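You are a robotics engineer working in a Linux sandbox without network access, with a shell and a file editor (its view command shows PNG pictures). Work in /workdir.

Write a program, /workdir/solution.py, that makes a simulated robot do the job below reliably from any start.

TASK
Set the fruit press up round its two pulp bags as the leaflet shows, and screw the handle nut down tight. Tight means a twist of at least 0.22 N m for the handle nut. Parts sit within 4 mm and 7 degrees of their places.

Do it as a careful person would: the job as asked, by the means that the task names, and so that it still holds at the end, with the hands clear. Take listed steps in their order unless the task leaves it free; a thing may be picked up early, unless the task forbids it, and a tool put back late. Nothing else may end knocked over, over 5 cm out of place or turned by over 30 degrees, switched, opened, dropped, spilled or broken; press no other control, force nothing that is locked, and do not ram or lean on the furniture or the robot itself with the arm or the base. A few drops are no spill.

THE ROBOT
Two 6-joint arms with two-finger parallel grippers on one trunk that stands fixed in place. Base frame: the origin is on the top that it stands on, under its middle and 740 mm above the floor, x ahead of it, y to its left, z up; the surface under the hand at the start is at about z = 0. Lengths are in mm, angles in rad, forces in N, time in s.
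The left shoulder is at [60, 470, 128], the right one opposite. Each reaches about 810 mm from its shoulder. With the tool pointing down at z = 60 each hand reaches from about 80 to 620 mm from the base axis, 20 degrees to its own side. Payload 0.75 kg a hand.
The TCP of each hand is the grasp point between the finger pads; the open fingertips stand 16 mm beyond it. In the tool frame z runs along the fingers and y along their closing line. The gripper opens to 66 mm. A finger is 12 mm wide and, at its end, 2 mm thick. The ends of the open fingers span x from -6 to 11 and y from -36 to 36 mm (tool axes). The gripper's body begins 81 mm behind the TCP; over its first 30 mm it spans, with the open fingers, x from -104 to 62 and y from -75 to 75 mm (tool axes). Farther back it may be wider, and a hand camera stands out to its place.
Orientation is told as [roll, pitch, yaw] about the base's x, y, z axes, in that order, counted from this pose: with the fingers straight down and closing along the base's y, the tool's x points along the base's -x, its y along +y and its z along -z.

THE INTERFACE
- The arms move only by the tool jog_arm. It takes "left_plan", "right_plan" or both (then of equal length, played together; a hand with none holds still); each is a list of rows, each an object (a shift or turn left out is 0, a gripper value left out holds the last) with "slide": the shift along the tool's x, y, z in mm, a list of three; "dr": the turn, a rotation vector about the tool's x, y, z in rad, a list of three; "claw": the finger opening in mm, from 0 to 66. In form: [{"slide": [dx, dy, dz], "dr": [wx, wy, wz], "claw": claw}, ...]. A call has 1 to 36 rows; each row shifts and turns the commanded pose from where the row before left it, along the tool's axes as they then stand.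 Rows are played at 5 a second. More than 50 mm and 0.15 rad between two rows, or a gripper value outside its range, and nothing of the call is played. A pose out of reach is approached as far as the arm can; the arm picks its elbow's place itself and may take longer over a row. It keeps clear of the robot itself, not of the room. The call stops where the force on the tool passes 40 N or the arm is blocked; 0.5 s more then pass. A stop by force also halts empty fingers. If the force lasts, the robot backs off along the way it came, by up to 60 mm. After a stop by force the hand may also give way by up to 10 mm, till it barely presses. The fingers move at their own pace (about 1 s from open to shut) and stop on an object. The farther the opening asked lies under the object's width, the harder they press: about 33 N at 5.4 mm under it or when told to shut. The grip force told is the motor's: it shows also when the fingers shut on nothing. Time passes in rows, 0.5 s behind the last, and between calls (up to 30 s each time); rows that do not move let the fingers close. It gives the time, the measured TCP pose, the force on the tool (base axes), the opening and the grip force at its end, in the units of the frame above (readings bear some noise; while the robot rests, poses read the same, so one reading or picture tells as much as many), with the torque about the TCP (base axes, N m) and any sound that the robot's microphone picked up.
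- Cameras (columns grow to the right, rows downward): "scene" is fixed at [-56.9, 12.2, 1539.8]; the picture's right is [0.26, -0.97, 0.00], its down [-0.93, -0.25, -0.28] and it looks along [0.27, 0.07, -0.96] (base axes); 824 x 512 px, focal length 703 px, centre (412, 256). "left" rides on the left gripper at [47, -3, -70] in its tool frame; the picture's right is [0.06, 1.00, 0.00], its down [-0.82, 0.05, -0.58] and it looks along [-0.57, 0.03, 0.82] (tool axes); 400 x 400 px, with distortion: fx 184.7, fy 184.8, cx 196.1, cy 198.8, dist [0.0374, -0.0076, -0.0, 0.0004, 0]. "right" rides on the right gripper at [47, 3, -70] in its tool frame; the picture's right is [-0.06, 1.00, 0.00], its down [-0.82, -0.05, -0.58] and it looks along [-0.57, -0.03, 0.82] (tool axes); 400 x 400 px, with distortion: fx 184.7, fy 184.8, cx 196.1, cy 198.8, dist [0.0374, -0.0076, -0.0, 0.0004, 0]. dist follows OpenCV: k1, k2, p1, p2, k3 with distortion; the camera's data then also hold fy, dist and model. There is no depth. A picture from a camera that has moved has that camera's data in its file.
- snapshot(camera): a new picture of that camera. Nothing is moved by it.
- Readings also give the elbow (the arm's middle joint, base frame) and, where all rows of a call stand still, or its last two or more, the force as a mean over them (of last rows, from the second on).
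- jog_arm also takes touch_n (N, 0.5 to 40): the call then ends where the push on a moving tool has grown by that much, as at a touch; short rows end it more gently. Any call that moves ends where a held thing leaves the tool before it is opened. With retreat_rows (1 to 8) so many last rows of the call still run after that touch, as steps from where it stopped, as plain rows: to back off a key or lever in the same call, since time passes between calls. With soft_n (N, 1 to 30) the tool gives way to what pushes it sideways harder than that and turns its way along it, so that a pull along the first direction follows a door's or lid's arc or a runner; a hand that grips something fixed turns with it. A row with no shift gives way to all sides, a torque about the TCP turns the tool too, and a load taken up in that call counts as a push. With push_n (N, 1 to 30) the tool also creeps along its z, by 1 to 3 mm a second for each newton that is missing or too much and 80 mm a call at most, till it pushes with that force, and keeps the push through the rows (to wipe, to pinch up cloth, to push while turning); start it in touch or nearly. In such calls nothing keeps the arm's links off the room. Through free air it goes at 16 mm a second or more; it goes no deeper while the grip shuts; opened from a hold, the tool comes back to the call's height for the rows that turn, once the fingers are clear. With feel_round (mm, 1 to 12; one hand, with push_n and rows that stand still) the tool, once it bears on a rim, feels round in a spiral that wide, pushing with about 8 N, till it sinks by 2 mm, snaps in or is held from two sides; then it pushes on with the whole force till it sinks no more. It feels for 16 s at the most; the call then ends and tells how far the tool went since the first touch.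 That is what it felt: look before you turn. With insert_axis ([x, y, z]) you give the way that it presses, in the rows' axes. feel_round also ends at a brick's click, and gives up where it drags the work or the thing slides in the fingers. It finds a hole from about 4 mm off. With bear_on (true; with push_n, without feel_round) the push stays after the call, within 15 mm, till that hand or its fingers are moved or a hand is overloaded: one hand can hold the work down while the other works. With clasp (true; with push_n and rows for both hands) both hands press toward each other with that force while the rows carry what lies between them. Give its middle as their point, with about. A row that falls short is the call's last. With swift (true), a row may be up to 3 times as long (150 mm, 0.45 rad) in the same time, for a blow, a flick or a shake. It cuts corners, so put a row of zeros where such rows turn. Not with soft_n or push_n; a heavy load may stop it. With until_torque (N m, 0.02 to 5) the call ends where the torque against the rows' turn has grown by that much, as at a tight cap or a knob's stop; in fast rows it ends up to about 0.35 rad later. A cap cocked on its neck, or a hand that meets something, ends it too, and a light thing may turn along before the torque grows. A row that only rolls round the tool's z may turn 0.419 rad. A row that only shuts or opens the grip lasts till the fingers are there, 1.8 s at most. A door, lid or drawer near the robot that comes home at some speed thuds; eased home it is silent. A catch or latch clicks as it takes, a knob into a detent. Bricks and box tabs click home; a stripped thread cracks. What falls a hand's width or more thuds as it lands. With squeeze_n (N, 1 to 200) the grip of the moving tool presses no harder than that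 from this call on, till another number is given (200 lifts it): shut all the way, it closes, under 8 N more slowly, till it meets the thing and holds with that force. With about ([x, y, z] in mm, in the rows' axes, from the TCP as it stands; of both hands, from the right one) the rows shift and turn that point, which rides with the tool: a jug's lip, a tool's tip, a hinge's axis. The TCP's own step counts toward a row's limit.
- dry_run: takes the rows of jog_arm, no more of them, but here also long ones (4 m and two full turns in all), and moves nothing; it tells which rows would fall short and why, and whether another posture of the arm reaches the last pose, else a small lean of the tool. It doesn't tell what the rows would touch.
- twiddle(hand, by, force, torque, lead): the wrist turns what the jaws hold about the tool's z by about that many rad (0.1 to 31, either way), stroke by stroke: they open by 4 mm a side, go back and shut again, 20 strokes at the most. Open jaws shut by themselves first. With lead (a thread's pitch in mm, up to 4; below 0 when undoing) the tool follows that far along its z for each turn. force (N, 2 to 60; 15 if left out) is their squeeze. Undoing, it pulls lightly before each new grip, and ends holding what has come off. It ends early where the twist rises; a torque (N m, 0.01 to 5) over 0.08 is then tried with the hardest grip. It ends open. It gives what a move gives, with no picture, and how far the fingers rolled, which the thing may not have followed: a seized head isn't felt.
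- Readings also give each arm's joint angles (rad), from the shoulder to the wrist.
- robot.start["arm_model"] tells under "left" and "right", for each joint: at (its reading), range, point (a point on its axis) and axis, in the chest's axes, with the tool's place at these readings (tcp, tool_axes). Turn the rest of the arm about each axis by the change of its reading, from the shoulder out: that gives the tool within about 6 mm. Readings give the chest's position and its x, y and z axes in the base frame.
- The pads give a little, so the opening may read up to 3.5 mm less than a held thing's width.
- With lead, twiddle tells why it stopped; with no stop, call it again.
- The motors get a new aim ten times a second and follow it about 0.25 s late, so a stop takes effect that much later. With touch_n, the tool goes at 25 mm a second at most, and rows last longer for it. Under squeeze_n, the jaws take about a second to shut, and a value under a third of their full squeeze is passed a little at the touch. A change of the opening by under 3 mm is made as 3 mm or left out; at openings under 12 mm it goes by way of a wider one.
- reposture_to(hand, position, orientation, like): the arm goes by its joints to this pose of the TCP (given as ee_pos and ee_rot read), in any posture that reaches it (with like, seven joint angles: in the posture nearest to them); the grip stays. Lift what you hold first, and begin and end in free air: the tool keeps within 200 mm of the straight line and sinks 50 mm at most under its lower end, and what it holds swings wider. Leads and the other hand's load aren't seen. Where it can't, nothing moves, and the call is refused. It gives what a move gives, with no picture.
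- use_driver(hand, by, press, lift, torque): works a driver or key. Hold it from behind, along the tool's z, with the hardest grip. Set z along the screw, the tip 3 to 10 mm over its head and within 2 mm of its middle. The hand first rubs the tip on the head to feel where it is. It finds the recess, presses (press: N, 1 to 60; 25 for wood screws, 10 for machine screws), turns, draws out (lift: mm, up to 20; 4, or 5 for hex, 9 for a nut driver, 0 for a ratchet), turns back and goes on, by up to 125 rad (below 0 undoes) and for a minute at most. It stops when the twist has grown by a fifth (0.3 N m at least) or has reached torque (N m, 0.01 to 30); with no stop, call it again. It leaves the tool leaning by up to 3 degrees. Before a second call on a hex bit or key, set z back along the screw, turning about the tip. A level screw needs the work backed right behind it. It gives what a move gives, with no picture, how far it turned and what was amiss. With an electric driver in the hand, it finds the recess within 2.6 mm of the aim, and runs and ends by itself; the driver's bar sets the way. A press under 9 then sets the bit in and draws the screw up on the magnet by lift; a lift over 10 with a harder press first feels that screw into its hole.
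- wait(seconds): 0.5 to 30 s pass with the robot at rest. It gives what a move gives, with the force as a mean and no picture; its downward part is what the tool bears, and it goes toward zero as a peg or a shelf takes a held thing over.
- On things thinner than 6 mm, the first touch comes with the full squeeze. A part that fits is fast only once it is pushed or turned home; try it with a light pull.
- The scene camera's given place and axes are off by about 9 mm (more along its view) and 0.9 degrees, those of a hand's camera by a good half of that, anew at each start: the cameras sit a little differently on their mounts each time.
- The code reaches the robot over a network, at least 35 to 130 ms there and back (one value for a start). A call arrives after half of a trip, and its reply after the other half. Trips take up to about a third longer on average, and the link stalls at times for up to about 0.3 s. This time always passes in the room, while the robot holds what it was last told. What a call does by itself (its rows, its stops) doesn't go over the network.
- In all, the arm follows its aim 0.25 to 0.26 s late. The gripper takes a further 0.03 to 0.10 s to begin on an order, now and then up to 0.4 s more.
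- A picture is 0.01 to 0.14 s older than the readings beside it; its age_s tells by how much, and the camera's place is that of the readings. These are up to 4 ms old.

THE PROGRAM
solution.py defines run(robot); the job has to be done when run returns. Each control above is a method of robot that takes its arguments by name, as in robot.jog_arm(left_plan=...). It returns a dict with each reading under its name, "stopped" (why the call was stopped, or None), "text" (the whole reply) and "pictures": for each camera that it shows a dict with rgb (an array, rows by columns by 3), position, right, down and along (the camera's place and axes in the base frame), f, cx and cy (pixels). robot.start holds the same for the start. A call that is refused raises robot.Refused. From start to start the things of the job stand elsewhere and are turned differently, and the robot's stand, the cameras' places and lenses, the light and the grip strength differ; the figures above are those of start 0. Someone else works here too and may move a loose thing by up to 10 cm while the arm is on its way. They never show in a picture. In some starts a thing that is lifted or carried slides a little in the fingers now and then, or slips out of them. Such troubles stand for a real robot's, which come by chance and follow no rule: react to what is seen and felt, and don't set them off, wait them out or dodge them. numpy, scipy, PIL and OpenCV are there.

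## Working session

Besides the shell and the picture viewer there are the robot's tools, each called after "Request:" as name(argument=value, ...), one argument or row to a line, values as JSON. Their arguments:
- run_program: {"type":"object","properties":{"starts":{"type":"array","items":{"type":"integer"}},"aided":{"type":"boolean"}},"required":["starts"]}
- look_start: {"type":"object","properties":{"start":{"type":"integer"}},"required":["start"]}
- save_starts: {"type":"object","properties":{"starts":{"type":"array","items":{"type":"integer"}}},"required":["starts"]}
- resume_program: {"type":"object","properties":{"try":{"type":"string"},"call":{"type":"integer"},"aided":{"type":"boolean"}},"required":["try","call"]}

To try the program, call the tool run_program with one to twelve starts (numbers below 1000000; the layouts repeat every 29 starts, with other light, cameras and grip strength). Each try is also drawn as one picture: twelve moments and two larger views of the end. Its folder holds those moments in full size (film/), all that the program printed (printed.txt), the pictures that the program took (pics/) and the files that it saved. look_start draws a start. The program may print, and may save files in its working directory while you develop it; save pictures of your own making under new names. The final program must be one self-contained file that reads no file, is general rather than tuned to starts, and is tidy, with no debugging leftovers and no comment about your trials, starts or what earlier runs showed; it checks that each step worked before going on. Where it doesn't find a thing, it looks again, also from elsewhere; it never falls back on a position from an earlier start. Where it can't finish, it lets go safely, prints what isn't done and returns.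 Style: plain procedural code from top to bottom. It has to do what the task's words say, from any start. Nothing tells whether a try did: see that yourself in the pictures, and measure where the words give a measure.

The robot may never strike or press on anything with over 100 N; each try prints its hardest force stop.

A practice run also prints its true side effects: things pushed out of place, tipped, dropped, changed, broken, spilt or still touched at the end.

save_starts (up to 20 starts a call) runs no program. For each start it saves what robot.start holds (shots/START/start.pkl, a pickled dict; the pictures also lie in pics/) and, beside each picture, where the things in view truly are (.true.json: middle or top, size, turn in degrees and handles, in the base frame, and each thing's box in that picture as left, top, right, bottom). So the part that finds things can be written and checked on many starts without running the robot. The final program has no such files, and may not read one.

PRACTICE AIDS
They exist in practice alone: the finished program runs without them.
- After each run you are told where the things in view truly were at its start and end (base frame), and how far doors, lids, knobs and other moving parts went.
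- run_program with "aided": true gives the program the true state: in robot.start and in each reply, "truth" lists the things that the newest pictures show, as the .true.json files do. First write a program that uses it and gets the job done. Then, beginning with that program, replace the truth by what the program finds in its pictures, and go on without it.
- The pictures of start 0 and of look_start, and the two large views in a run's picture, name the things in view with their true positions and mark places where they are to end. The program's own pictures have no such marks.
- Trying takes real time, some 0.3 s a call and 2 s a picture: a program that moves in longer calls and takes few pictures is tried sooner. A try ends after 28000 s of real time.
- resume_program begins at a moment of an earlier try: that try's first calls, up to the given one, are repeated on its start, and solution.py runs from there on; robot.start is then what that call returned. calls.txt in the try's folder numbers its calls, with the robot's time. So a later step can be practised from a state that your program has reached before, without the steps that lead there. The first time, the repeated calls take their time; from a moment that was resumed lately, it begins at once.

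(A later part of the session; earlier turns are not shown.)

Request:
run_program(
  starts=[52,51,38,60,68,70,71,66,75,79,64,63],
)

```text
start 52: the program ran to its end; ended at 1415 s after 789 calls; force stops 0; side effects: none; picture: runs/022_start52/film.png
truly, at the start (base frame, mm): press base middle [380.0, 106.0, 124.0], turned -88.0 degrees; cage floor middle [288.0, 339.0, 12.0], turned -81.0 degrees; oak stave middle [557.0, 197.0, 60.0], turned -58.0 degrees; oak stave middle [710.0, 353.0, 60.0], turned -142.0 degrees; oak stave middle [411.0, 344.0, 60.0], turned -120.0 degrees; oak stave middle [700.0, 229.0, 60.0], turned 64.0 degrees; oak stave middle [728.0, 458.0, 60.0], turned -84.0 degrees; oak stave middle [504.0, 618.0, 60.0], turned 98.0 degrees; oak stave middle [373.0, 469.0, 60.0], turned -87.0 degrees; oak stave middle [507.0, 394.0, 68.0], turned 125.0 degrees; cage hoop middle [236.0, 555.0, 9.0], turned -98.0 degrees; pulp bag middle [518.0, -91.0, 46.0], turned -122.0 degrees; half-moon board middle [307.0, -228.0, 20.0], turned -111.0 degrees; press block middle [290.0, -84.0, 17.0], turned 137.0 degrees; pulp bag middle [525.0, -313.0, 46.0], turned -124.0 degrees; half-moon board middle [132.0, -223.0, 20.0], turned -78.0 degrees
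truly, at the end (base frame, mm): press base middle [380.0, 106.0, 124.0], turned -88.0 degrees; cage floor middle [386.0, 106.0, 62.0], turned -88.0 degrees; oak stave middle [453.0, 109.0, 116.0], turned -88.0 degrees; oak stave middle [320.0, 103.0, 116.0], turned 92.0 degrees; oak stave middle [389.0, 39.0, 116.0], turned -178.0 degrees; oak stave middle [432.0, 155.0, 116.0], turned -43.0 degrees; oak stave middle [434.0, 60.0, 116.0], turned -133.0 degrees; oak stave middle [338.0, 151.0, 116.0], turned 47.0 degrees; oak stave middle [384.0, 172.0, 116.0], turned 0.0 degrees; oak stave middle [341.0, 57.0, 116.0], turned 138.0 degrees; cage hoop middle [386.0, 106.0, 159.0], turned -87.0 degrees; half-moon board middle [357.0, 106.0, 168.0], turned 88.0 degrees; press block middle [387.0, 132.0, 181.0], turned -88.0 degrees; pulp bag middle [356.0, 106.0, 102.0], turned 93.0 degrees; half-moon board middle [417.0, 107.0, 168.0], turned -90.0 degrees; press block middle [386.0, 81.0, 181.0], turned -87.0 degrees
[53 126s] map 22 cpu 61 
[786 1409s] tighten 0.45
The press is set up and its nut is tight.
[789 1415s] END cpu 127 MB 272

start 51: the program ran to its end; ended at 1479 s after 802 calls; force stops 0; side effects: none; picture: runs/022_start51/film.png
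truly, at the start (base frame, mm): press base middle [395.0, 100.0, 124.0], turned -90.0 degrees; cage floor middle [355.0, 314.0, 12.0], turned -94.0 degrees; oak stave middle [208.0, 366.0, 60.0], turned -116.0 degrees; oak stave middle [537.0, 465.0, 68.0], turned 58.0 degrees; oak stave middle [587.0, 179.0, 60.0], turned -4.0 degrees; oak stave middle [650.0, 172.0, 60.0], turned -95.0 degrees; oak stave middle [607.0, 389.0, 60.0], turned 30.0 degrees; oak stave middle [436.0, 634.0, 60.0], turned -37.0 degrees; oak stave middle [635.0, 460.0, 60.0], turned -125.0 degrees; oak stave middle [433.0, 557.0, 60.0], turned 130.0 degrees; cage hoop middle [265.0, 544.0, 9.0], turned 80.0 degrees; pulp bag middle [538.0, -159.0, 46.0], turned 76.0 degrees; half-moon board middle [128.0, -50.0, 20.0], turned 139.0 degrees; press block middle [582.0, 33.0, 17.0], turned 20.0 degrees; pulp bag middle [545.0, -300.0, 46.0], turned -95.0 degrees; half-moon board middle [315.0, -112.0, 20.0], turned 11.0 degrees
truly, at the end (base frame, mm): press base middle [395.0, 100.0, 124.0], turned -90.0 degrees; cage floor middle [400.0, 100.0, 62.0], turned 90.0 degrees; oak stave middle [400.0, 33.0, 116.0], turned -179.0 degrees; oak stave middle [447.0, 147.0, 116.0], turned -45.0 degrees; oak stave middle [466.0, 100.0, 116.0], turned -90.0 degrees; oak stave middle [447.0, 52.0, 116.0], turned -134.0 degrees; oak stave middle [353.0, 146.0, 116.0], turned 45.0 degrees; oak stave middle [400.0, 166.0, 116.0], turned 0.0 degrees; oak stave middle [334.0, 100.0, 116.0], turned 89.0 degrees; oak stave middle [354.0, 53.0, 116.0], turned 135.0 degrees; cage hoop middle [401.0, 100.0, 159.0], turned 89.0 degrees; pulp bag middle [369.0, 101.0, 102.0], turned 90.0 degrees; half-moon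 board middle [371.0, 100.0, 168.0], turned 90.0 degrees; press block middle [400.0, 126.0, 181.0], turned -90.0 degrees; half-moon board middle [430.0, 100.0, 168.0], turned -90.0 degrees; press block middle [400.0, 74.0, 181.0], turned -90.0 degrees
[53 126s] map 22 cpu 63 ba 0.39 le 0.39 ho 0.33
[295] a stave does not sit right.
[799 1472s] tighten 0.53
The press is set up and its nut is tight.
[802 1479s] END cpu 144 MB 271

start 38: the program ran to its end; ended at 1706 s after 848 calls; force stops 0; side effects: none; picture: runs/022_start38/film.png
truly, at the start (base frame, mm): press base middle [400.0, 92.0, 124.0], turned -91.0 degrees; cage floor middle [325.0, 325.0, 12.0], turned -90.0 degrees; oak stave middle [411.0, 521.0, 60.0], turned -50.0 degrees; oak stave middle [621.0, 580.0, 60.0], turned 176.0 degrees; oak stave middle [511.0, 258.0, 68.0], turned 58.0 degrees; oak stave middle [633.0, 494.0, 60.0], turned -65.0 degrees; oak stave middle [544.0, 505.0, 68.0], turned -90.0 degrees; oak stave middle [438.0, 275.0, 60.0], turned -45.0 degrees; oak stave middle [145.0, 348.0, 60.0], turned -32.0 degrees; oak stave middle [548.0, 613.0, 60.0], turned 9.0 degrees; cage hoop middle [269.0, 554.0, 9.0], turned 64.0 degrees; pulp bag middle [639.0, 112.0, 46.0], turned -134.0 degrees; half-moon board middle [344.0, -228.0, 20.0], turned 96.0 degrees; press block middle [169.0, -65.0, 17.0], turned 12.0 degrees; pulp bag middle [521.0, -157.0, 46.0], turned -59.0 degrees; half-moon board middle [487.0, -391.0, 20.0], turned 112.0 degrees
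truly, at the end (base frame, mm): press base middle [400.0, 92.0, 124.0], turned -91.0 degrees; cage floor middle [406.0, 91.0, 62.0], turned -91.0 degrees; oak stave middle [472.0, 90.0, 116.0], turned -91.0 degrees; oak stave middle [357.0, 45.0, 116.0], turned 133.0 degrees; oak stave middle [452.0, 44.0, 116.0], turned -136.0 degrees; oak stave middle [360.0, 139.0, 116.0], turned 44.0 degrees; oak stave middle [408.0, 157.0, 116.0], turned -2.0 degrees; oak stave middle [405.0, 24.0, 116.0], turned 179.0 degrees; oak stave middle [340.0, 92.0, 116.0], turned 89.0 degrees; cage hoop middle [407.0, 91.0, 159.0], turned 89.0 degrees; half-moon board middle [436.0, 91.0, 168.0], turned -92.0 degrees; press block middle [407.0, 116.0, 181.0], turned 90.0 degrees; half-moon board middle [376.0, 91.0, 168.0], turned 90.0 degrees; press block middle [405.0, 66.0, 181.0], turned -90.0 degrees; bridge piece middle [407.0, 92.0, 209.0], turned -91.0 degrees; thrust collar middle [405.0, 92.0, 226.0], turned -1.0 degrees
[53 130s] map 22 cpu 63 ba 0.39
[326] a stave does not sit right.
[386] a stave does not sit right.
[845 1699s] tighten 0.49
The press is set up and its nut is tight.
[848 1706s] END cpu 148 MB 265

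start 60: the program ran to its end; ended at 1730 s after 866 calls; force stops 0; side effects: none; picture: runs/022_start60/film.png
truly, at the start (base frame, mm): press base middle [369.0, 54.0, 124.0], turned -94.0 degrees; cage floor middle [268.0, 281.0, 12.0], turned -91.0 degrees; oak stave middle [627.0, 388.0, 60.0], turned -133.0 degrees; oak stave middle [494.0, 380.0, 68.0], turned -90.0 degrees; oak stave middle [575.0, 332.0, 60.0], turned 0.0 degrees; oak stave middle [551.0, 144.0, 60.0], turned -127.0 degrees; oak stave middle [380.0, 225.0, 60.0], turned -101.0 degrees; oak stave middle [630.0, 151.0, 60.0], turned 100.0 degrees; oak stave middle [557.0, 32.0, 60.0], turned 77.0 degrees; oak stave middle [427.0, 564.0, 60.0], turned -94.0 degrees; cage hoop middle [304.0, 519.0, 9.0], turned 99.0 degrees; pulp bag middle [460.0, -196.0, 46.0], turned 16.0 degrees; half-moon board middle [305.0, -160.0, 20.0], turned -50.0 degrees; press block middle [102.0, -145.0, 17.0], turned 139.0 degrees; pulp bag middle [485.0, -325.0, 46.0], turned 74.0 degrees; half-moon board middle [319.0, -468.0, 20.0], turned 105.0 degrees
truly, at the end (base frame, mm): press base middle [369.0, 54.0, 124.0], turned -94.0 degrees; cage floor middle [374.0, 54.0, 62.0], turned -95.0 degrees; oak stave middle [324.0, 11.0, 116.0], turned 131.0 degrees; oak stave middle [425.0, 97.0, 116.0], turned -50.0 degrees; oak stave middle [330.0, 104.0, 116.0], turned 42.0 degrees; oak stave middle [417.0, 3.0, 116.0], turned -141.0 degrees; oak stave middle [379.0, 120.0, 116.0], turned -4.0 degrees; oak stave middle [308.0, 59.0, 116.0], turned 86.0 degrees; oak stave middle [369.0, -12.0, 116.0], turned 175.0 degrees; oak stave middle [440.0, 49.0, 116.0], turned -95.0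 degrees; cage hoop middle [375.0, 55.0, 159.0], turned -93.0 degrees; half-moon board middle [405.0, 52.0, 168.0], turned -95.0 degrees; press block middle [378.0, 80.0, 181.0], turned -95.0 degrees; half-moon board middle [346.0, 56.0, 168.0], turned 85.0 degrees; press block middle [372.0, 29.0, 181.0], turned 87.0 degrees; bridge piece middle [374.0, 53.0, 209.0], turned 86.0 degrees
[53 129s] map 22 cpu 62 
[635] a nut is no longer as it was.
[704] a nut does not sit right.
[863 1724s] tighten 0.50
The press is set up and its nut is tight.
[866 1730s] END cpu 155 MB 270

start 68: the program ran to its end; ended at 3055 s after 1459 calls; force stops 3, the hardest at 44 N; side effects: none; picture: runs/022_start68/film.png
truly, at the start (base frame, mm): press base middle [423.0, 82.0, 124.0], turned -91.0 degrees; cage floor middle [325.0, 325.0, 12.0], turned -90.0 degrees; oak stave middle [507.0, 534.0, 68.0], turned -58.0 degrees; oak stave middle [671.0, 391.0, 60.0], turned 62.0 degrees; oak stave middle [659.0, 320.0, 60.0], turned 151.0 degrees; oak stave middle [209.0, 306.0, 60.0], turned 139.0 degrees; oak stave middle [437.0, 346.0, 60.0], turned -87.0 degrees; oak stave middle [625.0, 134.0, 60.0], turned 71.0 degrees; oak stave middle [657.0, 263.0, 60.0], turned 91.0 degrees; oak stave middle [604.0, 601.0, 60.0], turned -65.0 degrees; cage hoop middle [298.0, 569.0, 9.0], turned -163.0 degrees; pulp bag middle [548.0, -114.0, 46.0], turned -113.0 degrees; half-moon board middle [389.0, -112.0, 20.0], turned 157.0 degrees; press block middle [217.0, -4.0, 17.0], turned 163.0 degrees; pulp bag middle [526.0, -275.0, 46.0], turned -95.0 degrees; half-moon board middle [374.0, -391.0, 20.0], turned -51.0 degrees
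truly, at the end (base frame, mm): press base middle [422.0, 82.0, 124.0], turned -91.0 degrees; cage floor middle [428.0, 82.0, 62.0], turned -90.0 degrees; oak stave middle [469.0, 123.0, 116.0], turned -45.0 degrees; oak stave middle [362.0, 81.0, 116.0], turned 90.0 degrees; oak stave middle [428.0, 16.0, 116.0], turned 179.0 degrees; oak stave middle [381.0, 35.0, 116.0], turned 135.0 degrees; oak stave middle [495.0, 81.0, 116.0], turned -91.0 degrees; oak stave middle [474.0, 34.0, 116.0], turned -136.0 degrees; oak stave middle [381.0, 128.0, 116.0], turned 45.0 degrees; oak stave middle [427.0, 149.0, 116.0], turned 2.0 degrees; cage hoop middle [429.0, 83.0, 159.0], turned -87.0 degrees; half-moon board middle [399.0, 84.0, 168.0], turned 89.0 degrees; press block middle [217.0, -4.0, 17.0], turned 163.0 degrees; pulp bag middle [458.0, 78.0, 102.0], turned -90.0 degrees; half-moon board middle [73.0, 209.0, 20.0], turned 89.0 degrees; press block middle [365.0, -226.0, 17.0], turned 57.0 degrees
[53 130s] map 22 cpu 64 
[625] a board does not go down into its place.
[656] a board is no longer as it was.
[801] a board slipped out of the left hand.
[906] a board does not go down into its place.
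[982] a board is no longer as it was.
[1041] the left arm was stopped in row 3 (left hand): the force on the tool pas
[1144] a board does not go down into its place.
[1273] the left arm was stopped in row 3 (left hand): the force on the tool pas
[1302] a board is no longer as it was.
[1433] the left arm was stopped in row 3 (left hand): the force on the tool pas
Not done: placing the board, placing the block, placing the plate, placing the washer, placing the nut, tightening the nut.
[1458] hile withdrawing: a board slipped out of the left hand.
[1459 3055s] END cpu 259 MB 298

start 70: the program ran to its end; ended at 3481 s after 1712 calls; force stops 1, the hardest at 53 N; side effects: none; picture: runs/022_start70/film.png
truly, at the start (base frame, mm): press base middle [395.0, 100.0, 124.0], turned -90.0 degrees; cage floor middle [269.0, 350.0, 12.0], turned 6.0 degrees; oak stave middle [661.0, 261.0, 60.0], turned -32.0 degrees; oak stave middle [578.0, 215.0, 60.0], turned -124.0 degrees; oak stave middle [398.0, 363.0, 60.0], turned -77.0 degrees; oak stave middle [400.0, 564.0, 60.0], turned 160.0 degrees; oak stave middle [656.0, 501.0, 60.0], turned -35.0 degrees; oak stave middle [447.0, 630.0, 60.0], turned -89.0 degrees; oak stave middle [577.0, 104.0, 60.0], turned -118.0 degrees; oak stave middle [636.0, 210.0, 60.0], turned 3.0 degrees; cage hoop middle [264.0, 591.0, 9.0], turned 80.0 degrees; pulp bag middle [453.0, -400.0, 46.0], turned -55.0 degrees; half-moon board middle [390.0, -120.0, 20.0], turned 88.0 degrees; press block middle [351.0, -263.0, 17.0], turned -79.0 degrees; pulp bag middle [546.0, -257.0, 46.0], turned 4.0 degrees; half-moon board middle [445.0, -260.0, 20.0], turned -90.0 degrees
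truly, at the end (base frame, mm): press base middle [395.0, 100.0, 124.0], turned -90.0 degrees; cage floor middle [401.0, 99.0, 62.0], turned -90.0 degrees; oak stave middle [448.0, 146.0, 116.0], turned -48.0 degrees; oak stave middle [447.0, 52.0, 116.0], turned -135.0 degrees; oak stave middle [353.0, 52.0, 116.0], turned 135.0 degrees; oak stave middle [354.0, 147.0, 116.0], turned 43.0 degrees; oak stave middle [467.0, 98.0, 116.0], turned -92.0 degrees; oak stave middle [400.0, 33.0, 116.0], turned -179.0 degrees; oak stave middle [334.0, 99.0, 116.0], turned 91.0 degrees; oak stave middle [401.0, 166.0, 116.0], turned -1.0 degrees; cage hoop middle [400.0, 100.0, 159.0], turned 94.0 degrees; half-moon board middle [370.0, 101.0, 168.0], turned 89.0 degrees; press block middle [400.0, 127.0, 181.0], turned 90.0 degrees; pulp bag middle [371.0, 102.0, 102.0], turned 90.0 degrees; half-moon board middle [430.0, 101.0, 168.0], turned -91.0 degrees; press block middle [399.0, 76.0, 181.0], turned 90.0 degrees
[53 125s] map 22 cpu 63 ba 0.36
[58] the left arm was stopped in row 6 (left hand): the force on the tool pas
[104] a floor slipped out of the left hand.
[225] a bag slipped out of the left hand.
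[467] a stave slipped out of the left hand.
[624] a hoop slipped out of the left hand.
[747] a board does not go down into its place.
[834] a board does not go down into its place.
[941] a board does not go down into its place.
[1035] a board does not go down into its place.
[1145] a board does not go down into its place.
[1282] a board slipped out of the right hand.
[1524] a washer slipped out of the left hand.
[1709 3475s] tighten 0.57
The press is set up and its nut is tight.
[1712 3481s] END cpu 302 MB 260

start 71: the program ran to its end; ended at 1633 s after 841 calls; force stops 0; side effects: none; picture: runs/022_start71/film.png
truly, at the start (base frame, mm): press base middle [395.0, 100.0, 124.0], turned -90.0 degrees; cage floor middle [287.0, 329.0, 12.0], turned -89.0 degrees; oak stave middle [649.0, 423.0, 60.0], turned 68.0 degrees; oak stave middle [511.0, 469.0, 68.0], turned -110.0 degrees; oak stave middle [593.0, 160.0, 60.0], turned 60.0 degrees; oak stave middle [412.0, 424.0, 60.0], turned -174.0 degrees; oak stave middle [583.0, 409.0, 60.0], turned 46.0 degrees; oak stave middle [662.0, 257.0, 60.0], turned 12.0 degrees; oak stave middle [387.0, 592.0, 60.0], turned -128.0 degrees; oak stave middle [657.0, 529.0, 60.0], turned 62.0 degrees; cage hoop middle [245.0, 547.0, 9.0], turned 117.0 degrees; pulp bag middle [476.0, -97.0, 46.0], turned 102.0 degrees; half-moon board middle [248.0, -102.0, 20.0], turned 129.0 degrees; press block middle [203.0, 171.0, 17.0], turned -85.0 degrees; pulp bag middle [518.0, -217.0, 46.0], turned -172.0 degrees; press block middle [334.0, -249.0, 17.0], turned 143.0 degrees
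truly, at the end (base frame, mm): press base middle [395.0, 100.0, 124.0], turned -90.0 degrees; cage floor middle [401.0, 99.0, 62.0], turned -90.0 degrees; oak stave middle [354.0, 146.0, 116.0], turned 45.0 degrees; oak stave middle [354.0, 52.0, 116.0], turned 136.0 degrees; oak stave middle [448.0, 52.0, 116.0], turned -135.0 degrees; oak stave middle [334.0, 99.0, 116.0], turned 90.0 degrees; oak stave middle [448.0, 147.0, 116.0], turned -45.0 degrees; oak stave middle [400.0, 166.0, 116.0], turned 2.0 degrees; oak stave middle [401.0, 32.0, 116.0], turned -179.0 degrees; oak stave middle [468.0, 99.0, 116.0], turned -90.0 degrees; cage hoop middle [401.0, 99.0, 159.0], turned -90.0 degrees; pulp bag middle [369.0, 101.0, 102.0], turned 93.0 degrees; half-moon board middle [371.0, 99.0, 168.0], turned 91.0 degrees; press block middle [401.0, 74.0, 181.0], turned -90.0 degrees; half-moon board middle [430.0, 99.0, 168.0], turned -90.0 degrees; press block middle [401.0, 124.0, 181.0], turned -90.0 degrees
[53 129s] map 22 cpu 63 
[504] a board does not sit right.
[838 1626s] tighten 0.50
The press is set up and its nut is tight.
[841 1633s] END cpu 139 MB 259

start 66: the program ran to its end; ended at 1658 s after 914 calls; force stops 0; side effects: none; picture: runs/022_start66/film.png
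truly, at the start (base frame, mm): press base middle [395.0, 100.0, 124.0], turned -90.0 degrees; cage floor middle [222.0, 324.0, 12.0], turned 1.0 degrees; oak stave middle [536.0, 602.0, 60.0], turned 118.0 degrees; oak stave middle [650.0, 493.0, 60.0], turned -141.0 degrees; oak stave middle [715.0, 288.0, 60.0], turned -142.0 degrees; oak stave middle [360.0, 399.0, 60.0], turned -155.0 degrees; oak stave middle [750.0, 209.0, 60.0], turned 56.0 degrees; oak stave middle [656.0, 122.0, 60.0], turned 97.0 degrees; oak stave middle [635.0, 213.0, 60.0], turned 2.0 degrees; oak stave middle [558.0, 126.0, 60.0], turned -95.0 degrees; cage hoop middle [341.0, 559.0, 9.0], turned 69.0 degrees; pulp bag middle [519.0, -90.0, 46.0], turned 60.0 degrees; half-moon board middle [155.0, -131.0, 20.0], turned 75.0 degrees; press block middle [342.0, -270.0, 17.0], turned 156.0 degrees; pulp bag middle [544.0, -276.0, 46.0], turned 59.0 degrees; half-moon board middle [439.0, -307.0, 20.0], turned -104.0 degrees
truly, at the end (base frame, mm): press base middle [395.0, 100.0, 124.0], turned -90.0 degrees; cage floor middle [401.0, 99.0, 62.0], turned -90.0 degrees; oak stave middle [335.0, 99.0, 116.0], turned 90.0 degrees; oak stave middle [401.0, 32.0, 116.0], turned 180.0 degrees; oak stave middle [355.0, 146.0, 116.0], turned 44.0 degrees; oak stave middle [353.0, 53.0, 116.0], turned 135.0 degrees; oak stave middle [447.0, 52.0, 116.0], turned -135.0 degrees; oak stave middle [467.0, 99.0, 116.0], turned -90.0 degrees; oak stave middle [401.0, 166.0, 116.0], turned -2.0 degrees; cage hoop middle [400.0, 99.0, 159.0], turned 90.0 degrees; half-moon board middle [371.0, 99.0, 168.0], turned 91.0 degrees; press block middle [400.0, 73.0, 181.0], turned -90.0 degrees;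 press block middle [399.0, 124.0, 181.0], turned 90.0 degrees; bridge piece middle [401.0, 99.0, 209.0], turned 90.0 degrees; thrust collar middle [402.0, 99.0, 226.0], turned 101.0 degrees; handle nut middle [400.0, 100.0, 249.0], turned 72.0 degrees
[53 126s] map 22 cpu 64 ho 0.36 wa 0.39
[659] a block slipped out of the left hand.
[911 1651s] tighten 0.39
The press is set up and its nut is tight.
[914 1658s] END cpu 145 MB 276

start 75: the program ran to its end; ended at 1361 s after 761 calls; force stops 0; side effects: none; picture: runs/022_start75/film.png
truly, at the start (base frame, mm): press base middle [321.0, -11.0, 124.0], turned -90.0 degrees; cage floor middle [148.0, 224.0, 12.0], turned 84.0 degrees; oak stave middle [311.0, 152.0, 60.0], turned -88.0 degrees; oak stave middle [448.0, 522.0, 60.0], turned -41.0 degrees; oak stave middle [583.0, 4.0, 60.0], turned 134.0 degrees; oak stave middle [426.0, 195.0, 68.0], turned -90.0 degrees; oak stave middle [528.0, 500.0, 60.0], turned -10.0 degrees; oak stave middle [639.0, 141.0, 60.0], turned -145.0 degrees; oak stave middle [571.0, 140.0, 60.0], turned 116.0 degrees; oak stave middle [365.0, 176.0, 60.0], turned -16.0 degrees; cage hoop middle [258.0, 441.0, 9.0], turned -10.0 degrees; pulp bag middle [495.0, -330.0, 46.0], turned -91.0 degrees; half-moon board middle [362.0, -227.0, 20.0], turned -87.0 degrees; press block middle [488.0, -216.0, 17.0], turned 158.0 degrees; pulp bag middle [336.0, -374.0, 46.0], turned -169.0 degrees; half-moon board middle [260.0, -522.0, 20.0], turned -15.0 degrees
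truly, at the end (base frame, mm): press base middle [321.0, -11.0, 124.0], turned -90.0 degrees; cage floor middle [326.0, -10.0, 62.0], turned -90.0 degrees; oak stave middle [260.0, -11.0, 116.0], turned 90.0 degrees; oak stave middle [278.0, 36.0, 116.0], turned 45.0 degrees; oak stave middle [373.0, -57.0, 116.0], turned -135.0 degrees; oak stave middle [326.0, 56.0, 116.0], turned 0.0 degrees; oak stave middle [373.0, 36.0, 116.0], turned -45.0 degrees; oak stave middle [327.0, -77.0, 116.0], turned -180.0 degrees; oak stave middle [279.0, -57.0, 116.0], turned 135.0 degrees; oak stave middle [393.0, -10.0, 116.0], turned -89.0 degrees; cage hoop middle [327.0, -10.0, 159.0], turned 90.0 degrees; pulp bag middle [359.0, -11.0, 102.0], turned -90.0 degrees; half-moon board middle [356.0, -11.0, 168.0], turned -90.0 degrees; press block middle [327.0, -38.0, 181.0], turned 90.0 degrees; pulp bag middle [296.0, -11.0, 102.0], turned 91.0 degrees; half-moon board middle [297.0, -12.0, 168.0], turned 90.0 degrees
[53 125s] map 22 cpu 62 
[747 1340s] tighten 0.29
[758 1352s] tighten 0.49
The press is set up and its nut is tight.
[761 1361s] END cpu 119 MB 257

start 79: the program ran to its end; ended at 1405 s after 805 calls; force stops 0; side effects: none; picture: runs/022_start79/film.png
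truly, at the start (base frame, mm): press base middle [390.0, -114.0, 124.0], turned -90.0 degrees; cage floor middle [314.0, 110.0, 12.0], turned -172.0 degrees; oak stave middle [506.0, 376.0, 60.0], turned -37.0 degrees; oak stave middle [421.0, 380.0, 60.0], turned -37.0 degrees; oak stave middle [609.0, 93.0, 60.0], turned 76.0 degrees; oak stave middle [685.0, 83.0, 60.0], turned 153.0 degrees; oak stave middle [768.0, 226.0, 60.0], turned -18.0 degrees; oak stave middle [695.0, 202.0, 60.0], turned -111.0 degrees; oak stave middle [681.0, -93.0, 60.0], turned 131.0 degrees; oak stave middle [674.0, 373.0, 60.0], turned -55.0 degrees; cage hoop middle [249.0, 343.0, 9.0], turned 35.0 degrees; pulp bag middle [608.0, -80.0, 46.0], turned -83.0 degrees; half-moon board middle [458.0, -370.0, 20.0], turned -170.0 degrees; press block middle [159.0, -104.0, 17.0], turned -175.0 degrees; pulp bag middle [526.0, -492.0, 46.0], turned 179.0 degrees; half-moon board middle [379.0, -539.0, 20.0], turned -156.0 degrees
truly, at the end (base frame, mm): press base middle [390.0, -114.0, 124.0], turned -90.0 degrees; cage floor middle [395.0, -114.0, 62.0], turned 89.0 degrees; oak stave middle [443.0, -68.0, 116.0], turned -45.0 degrees; oak stave middle [349.0, -66.0, 116.0], turned 44.0 degrees; oak stave middle [329.0, -112.0, 116.0], turned 89.0 degrees; oak stave middle [347.0, -160.0, 116.0], turned 133.0 degrees; oak stave middle [442.0, -162.0, 116.0], turned -136.0 degrees; oak stave middle [393.0, -180.0, 116.0], turned 179.0 degrees; oak stave middle [396.0, -47.0, 116.0], turned 0.0 degrees; cage hoop middle [396.0, -115.0, 159.0], turned 90.0 degrees; pulp bag middle [363.0, -112.0, 102.0], turned 89.0 degrees; half-moon board middle [366.0, -113.0, 168.0], turned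 90.0 degrees; press block middle [397.0, -138.0, 181.0], turned -90.0 degrees; half-moon board middle [426.0, -113.0, 168.0], turned -90.0 degrees; press block middle [397.0, -88.0, 181.0], turned -90.0 degrees; bridge piece middle [397.0, -114.0, 209.0], turned 90.0 degrees
[53 125s] map 22 cpu 60 
[802 1397s] tighten 0.50
The press is set up and its nut is tight.
[805 1405s] END cpu 124 MB 268

start 64: the program ran to its end; ended at 1824 s after 971 calls; force stops 0; side effects: none; picture: runs/022_start64/film.png
truly, at the start (base frame, mm): press base middle [395.0, -100.0, 124.0], turned -90.0 degrees; cage floor middle [288.0, 128.0, 12.0], turned -173.0 degrees; oak stave middle [693.0, 7.0, 60.0], turned 48.0 degrees; oak stave middle [505.0, 414.0, 60.0], turned 9.0 degrees; oak stave middle [623.0, -56.0, 60.0], turned 118.0 degrees; oak stave middle [565.0, -136.0, 60.0], turned -140.0 degrees; oak stave middle [418.0, 110.0, 60.0], turned -77.0 degrees; oak stave middle [634.0, 113.0, 60.0], turned -114.0 degrees; oak stave middle [604.0, 320.0, 60.0], turned 140.0 degrees; oak stave middle [599.0, 196.0, 60.0], turned -99.0 degrees; cage hoop middle [245.0, 370.0, 9.0], turned 30.0 degrees; pulp bag middle [546.0, -495.0, 46.0], turned 116.0 degrees; half-moon board middle [452.0, -321.0, 20.0], turned -81.0 degrees; press block middle [187.0, -52.0, 17.0], turned 172.0 degrees; pulp bag middle [344.0, -516.0, 46.0], turned 141.0 degrees; half-moon board middle [447.0, -473.0, 20.0], turned -92.0 degrees
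truly, at the end (base frame, mm): press base middle [395.0, -100.0, 124.0], turned -90.0 degrees; cage floor middle [400.0, -100.0, 62.0], turned 90.0 degrees; oak stave middle [467.0, -100.0, 116.0], turned -91.0 degrees; oak stave middle [353.0, -53.0, 116.0], turned 46.0 degrees; oak stave middle [399.0, -167.0, 116.0], turned 179.0 degrees; oak stave middle [446.0, -148.0, 116.0], turned -137.0 degrees; oak stave middle [448.0, -52.0, 116.0], turned -44.0 degrees; oak stave middle [334.0, -101.0, 116.0], turned 90.0 degrees; oak stave middle [353.0, -146.0, 116.0], turned 134.0 degrees; oak stave middle [400.0, -33.0, 116.0], turned 1.0 degrees; cage hoop middle [401.0, -100.0, 159.0], turned 91.0 degrees; half-moon board middle [431.0, -98.0, 168.0], turned -91.0 degrees; press block middle [402.0, -124.0, 181.0], turned -89.0 degrees; pulp bag middle [366.0, -99.0, 102.0], turned 91.0 degrees; half-moon board middle [372.0, -97.0, 168.0], turned 88.0 degrees; press block middle [403.0, -72.0, 181.0], turned -90.0 degrees
[53 125s] map 22 cpu 61 
[62] a floor slipped out of the right hand.
[372] a stave slipped out of the left hand.
[469] a stave slipped out of the right hand.
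[881 1632s] tighten 0.12
[968 1817s] tighten 0.51
The press is set up and its nut is tight.
[971 1824s] END cpu 172 MB 262

start 63: the program ran to its end; ended at 1568 s after 836 calls; force stops 0; side effects: none; picture: runs/022_start63/film.png
truly, at the start (base frame, mm): press base middle [394.0, 109.0, 124.0], turned -88.0 degrees; cage floor middle [352.0, 325.0, 12.0], turned -89.0 degrees; oak stave middle [611.0, 356.0, 60.0], turned -48.0 degrees; oak stave middle [669.0, 520.0, 60.0], turned -157.0 degrees; oak stave middle [451.0, 632.0, 60.0], turned -150.0 degrees; oak stave middle [633.0, 189.0, 60.0], turned -150.0 degrees; oak stave middle [617.0, 412.0, 60.0], turned 121.0 degrees; oak stave middle [585.0, 231.0, 60.0], turned -87.0 degrees; oak stave middle [633.0, 281.0, 60.0], turned -113.0 degrees; cage hoop middle [288.0, 587.0, 9.0], turned 178.0 degrees; pulp bag middle [483.0, -57.0, 46.0], turned 9.0 degrees; half-moon board middle [120.0, -150.0, 20.0], turned 84.0 degrees; press block middle [315.0, -153.0, 17.0], turned 63.0 degrees; pulp bag middle [570.0, -243.0, 46.0], turned -96.0 degrees; half-moon board middle [387.0, -263.0, 20.0], turned -103.0 degrees; press block middle [209.0, -387.0, 17.0], turned -118.0 degrees
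truly, at the end (base frame, mm): press base middle [394.0, 108.0, 124.0], turned -88.0 degrees; cage floor middle [399.0, 108.0, 62.0], turned 92.0 degrees; oak stave middle [465.0, 111.0, 116.0], turned -88.0 degrees; oak stave middle [354.0, 59.0, 116.0], turned 137.0 degrees; oak stave middle [333.0, 105.0, 116.0], turned 92.0 degrees; oak stave middle [350.0, 153.0, 116.0], turned 47.0 degrees; oak stave middle [401.0, 42.0, 116.0], turned -178.0 degrees; oak stave middle [443.0, 157.0, 116.0], turned -42.0 degrees; oak stave middle [448.0, 63.0, 116.0], turned -133.0 degrees; oak stave middle [397.0, 174.0, 116.0], turned 2.0 degrees; cage hoop middle [399.0, 108.0, 159.0], turned -88.0 degrees; pulp bag middle [369.0, 109.0, 102.0], turned 92.0 degrees; half-moon board middle [370.0, 107.0, 168.0], turned 91.0 degrees; press block middle [400.0, 82.0, 181.0], turned 93.0 degrees; half-moon board middle [429.0, 109.0, 168.0], turned -89.0 degrees; press block middle [399.0, 133.0, 181.0], turned -87.0 degrees
[53 131s] map 22 cpu 62 ra 0.29
[833 1561s] tighten 0.46
The press is set up and its nut is tight.
[836 1568s] END cpu 125 MB 259
```

```bash
cd /workdir && grep -n "====\|RECOVER\|seated\|UNPLACED" runs/022_start68/trace.txt | cut -d: -f2- | sed -E 's/ lift.*//; s/ +/ /g' | cut -c1-120 | awk 'NR>=8 && NR<=62'
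```

```text
[171 363] ==== MOVE 5 bag left press usual tilt 20/20 w 39 from [130. 126. 44.] to [397. 80. 56.]
[197 408] seated (-0.4 0.2 -0.7 | 1.2 -0.4 0.1)
[197 408] ==== MOVE 6 stave left press usual tilt 30/30 w 42 from [660. 261. 60.] to [383. 127. 56.]
[219 444] seated (1.3 -0.1 -0.2 | 0.2 -0.2 -0.0)
[219 444] ==== MOVE 7 stave left press usual tilt 40/40 w 9 from [663. 318. 60.] to [428. 13. 56.]
[242 485] seated (0.0 -0.2 0.3 | -0.0 -1.1 0.6)
[242 485] ==== MOVE 8 stave left press usual tilt 30/30 w 9 from [510. 533. 68.] to [477. 125. 56.]
[264 518] seated (0.1 0.9 0.0 | 0.2 -0.3 0.6)
[264 518] ==== MOVE 9 stave left press usual tilt 30/30 w 9 from [210. 307. 60.] to [381. 33. 56.]
[294 559] seated (0.8 -0.0 -0.1 | -0.0 -0.3 -0.3)
[294 559] ==== MOVE 10 stave left press usual tilt 30/30 w 9 from [609. 600. 60.] to [430. 146. 56.]
[319 600] seated (1.1 0.8 0.0 | 0.1 -0.4 0.6)
[319 600] ==== MOVE 11 stave left press usual tilt 40/40 w 9 from [439. 345. 60.] to [495. 78. 56.]
[347 637] seated (0.0 0.6 0.2 | -0.1 -0.2 0.1)
[347 637] ==== MOVE 12 stave left table usual tilt 20/20 w 42 from [674. 389. 60.] to [355. 375. 0.]
[375 694] ==== MOVE 13 stave left press usual tilt 30/30 w 9 from [354. 376. 60.] to [362. 80. 56.]
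[402 735] seated (1.2 -0.0 0.1 | 0.2 -0.2 0.4)
[402 735] ==== MOVE 14 stave left table usual tilt 40/40 w 42 from [627. 132. 60.] to [180. 150. 0.]
[426 781] ==== MOVE 15 stave right press usual tilt 40/40 w 9 from [179. 152. 61.] to [475. 31. 56.]
[458 833] seated (-0.0 -0.1 -0.4 | -0.1 -0.1 0.3)
[458 833] ==== MOVE 16 hoop left press usual tilt 20/20 w 23 from [302. 569. 9.] to [429. 79. 151.]
[485 882] seated (0.5 -0.5 0.3 | -0.2 -0.0 -0.1)
[485 882] ==== MOVE 17 board right press usual tilt 30/30 w 10 from [ 389. -115. 20.] to [399. 80. 148.]
[518 948] seated (0.7 3.3 0.4 | -0.7 1.1 2.3)
[518 948] ==== MOVE 18 board right table usual tilt 0/0 w 10 from [ 372. -394. 20.] to [130. 100. 0.]
[541 987] ==== MOVE 19 board left press usual tilt 40/40 w 10 from [131. 100. 19.] to [458. 79. 148.]
[625 1152] RECOVER [464.25 102.13 213.03] Mishap: a board does not go down into its place.
[628 1159] ==== MOVE 19 board left table held tilt 21/34 w 11 from [464. 75. 228.] to [230. 250. 0.]
[656 1202] RECOVER [164.98 245.91 60.55] Mishap: a board is no longer as it was.
[690 1307] ==== MOVE 20 board left press usual tilt 30/30 w 10 from [236. 239. 20.] to [458. 79. 148.]
[801 1538] RECOVER [401.3 148.3 193. ] Mishap: a board slipped out of the left hand.
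[837 1650] UNPLACED board 0.89 at [398. 76. 169.] up [-0.02 -0.01 1. ]
[854 1708] ==== MOVE 21 board left press AWKWARD slant 0 tilt 54/40 w 10 from [448. 118. 197.] to [399. 80. 148.]
[861 1726] ==== MOVE 22 board left press held tilt 55/40 w 11 from [447. 118. 268.] to [399. 80. 148.]
[906 1817] RECOVER [394.18 104.27 220.33] Mishap: a board does not go down into its place.
[909 1820] ==== MOVE 22 board left table held tilt 60/49 w 11 from [372. 80. 220.] to [305. 400. 0.]
[956 1940] ==== MOVE 23 board left table usual tilt 0/0 w 10 from [305. 400. 21.] to [305. 350. 0.]
[979 1981] ==== MOVE 24 board left press usual tilt 40/40 w 10 from [305. 351. 21.] to [458. 79. 148.]
[982 1995] RECOVER [450.56 4.93 283.23] Mishap: a board is no longer as it was.
[1033 2165] ==== MOVE 25 board left hand AWKWARD slant 24 tilt 35/48 w 55 from [394. 84. 166.] to [155. 136. 136.]
[1041 2183] RECOVER [411.15 104.99 194.21] Mishap: the left arm was stopped in row 3 (left hand): the force on th
[1076 2287] ==== MOVE 26 board left press usual tilt 42/40 w 10 from [355. 335. 22.] to [458. 79. 148.]
[1144 2420] RECOVER [464.22 109.74 214.71] Mishap: a board does not go down into its place.
[1147 2427] ==== MOVE 26 board left table held tilt 44/34 w 11 from [477. 80. 213.] to [230. 250. 0.]
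[1198 2556] ==== MOVE 27 board left press usual tilt 30/30 w 10 from [229. 254. 20.] to [458. 79. 148.]
[1273 2682] RECOVER [433.02 134.72 209.6 ] Mishap: the left arm was stopped in row 3 (left hand): the force on th
[1274 2682] ==== MOVE 27 board left table held tilt 18/8 w 11 from [436. 102. 195.] to [305. 325. 0.]
[1302 2719] RECOVER [345.18 322.77 84.95] Mishap: a board is no longer as it was.
[1351 2869] ==== MOVE 28 board left press usual tilt 40/40 w 10 from [312. 293. 20.] to [458. 79. 148.]
[1434 3007] ==== MOVE 28 board left table held tilt 16/16 w 11 from [443. 101. 209.] to [130. 175. 0.]
```

View /workdir/runs/022_start68/film.png

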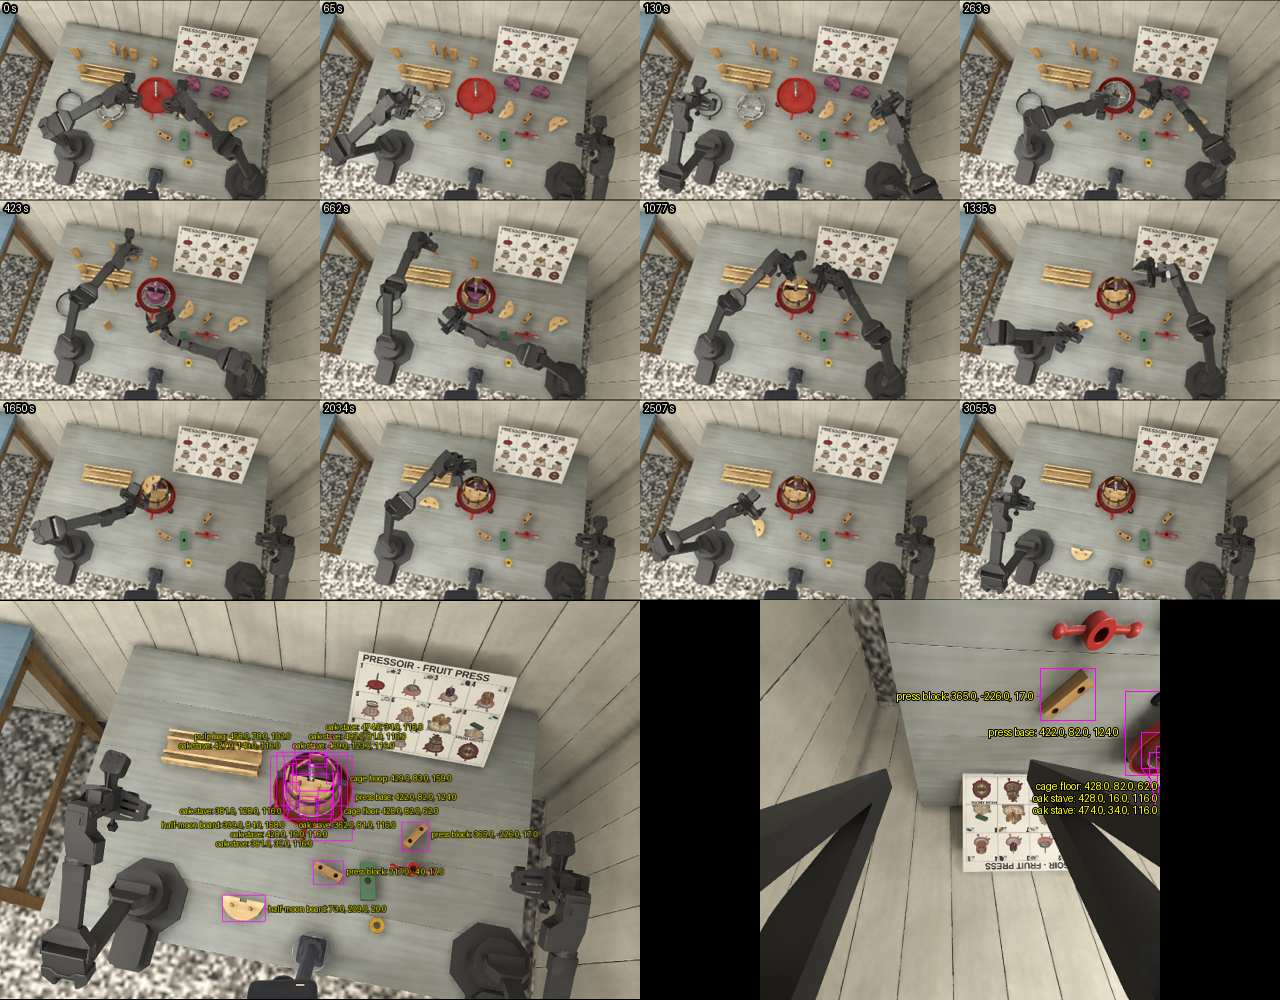

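```bash
cd /workdir; ls; ls runs 2>/dev/null | tail -30; wc -l src/*.py
```

```text
bench
dev
pics
runs
shots
solution.py
src
start0
tmp
019_start5
019_start8
020_start30
020_start32
020_start33
020_start35
020_start36
020_start38
020_start45
020_start47
020_start50
020_start51
020_start52
020_start55
021_start35
021_start36
021_start52
021_start55
022_start38
022_start51
022_start52
022_start60
022_start63
022_start64
022_start66
022_start68
022_start70
022_start71
022_start75
022_start79
    81 src/10_geometry.py
    99 src/20_arms.py
   199 src/30_parts.py
   299 src/40_vision.py
   265 src/50_search.py
   150 src/55_fallen.py
   214 src/60_room.py
   147 src/70_motion.py
   567 src/80_plan.py
   180 src/85_survey.py
   256 src/90_handle.py
   110 src/95_nut.py
   104 src/99_run.py
  2671 total
```

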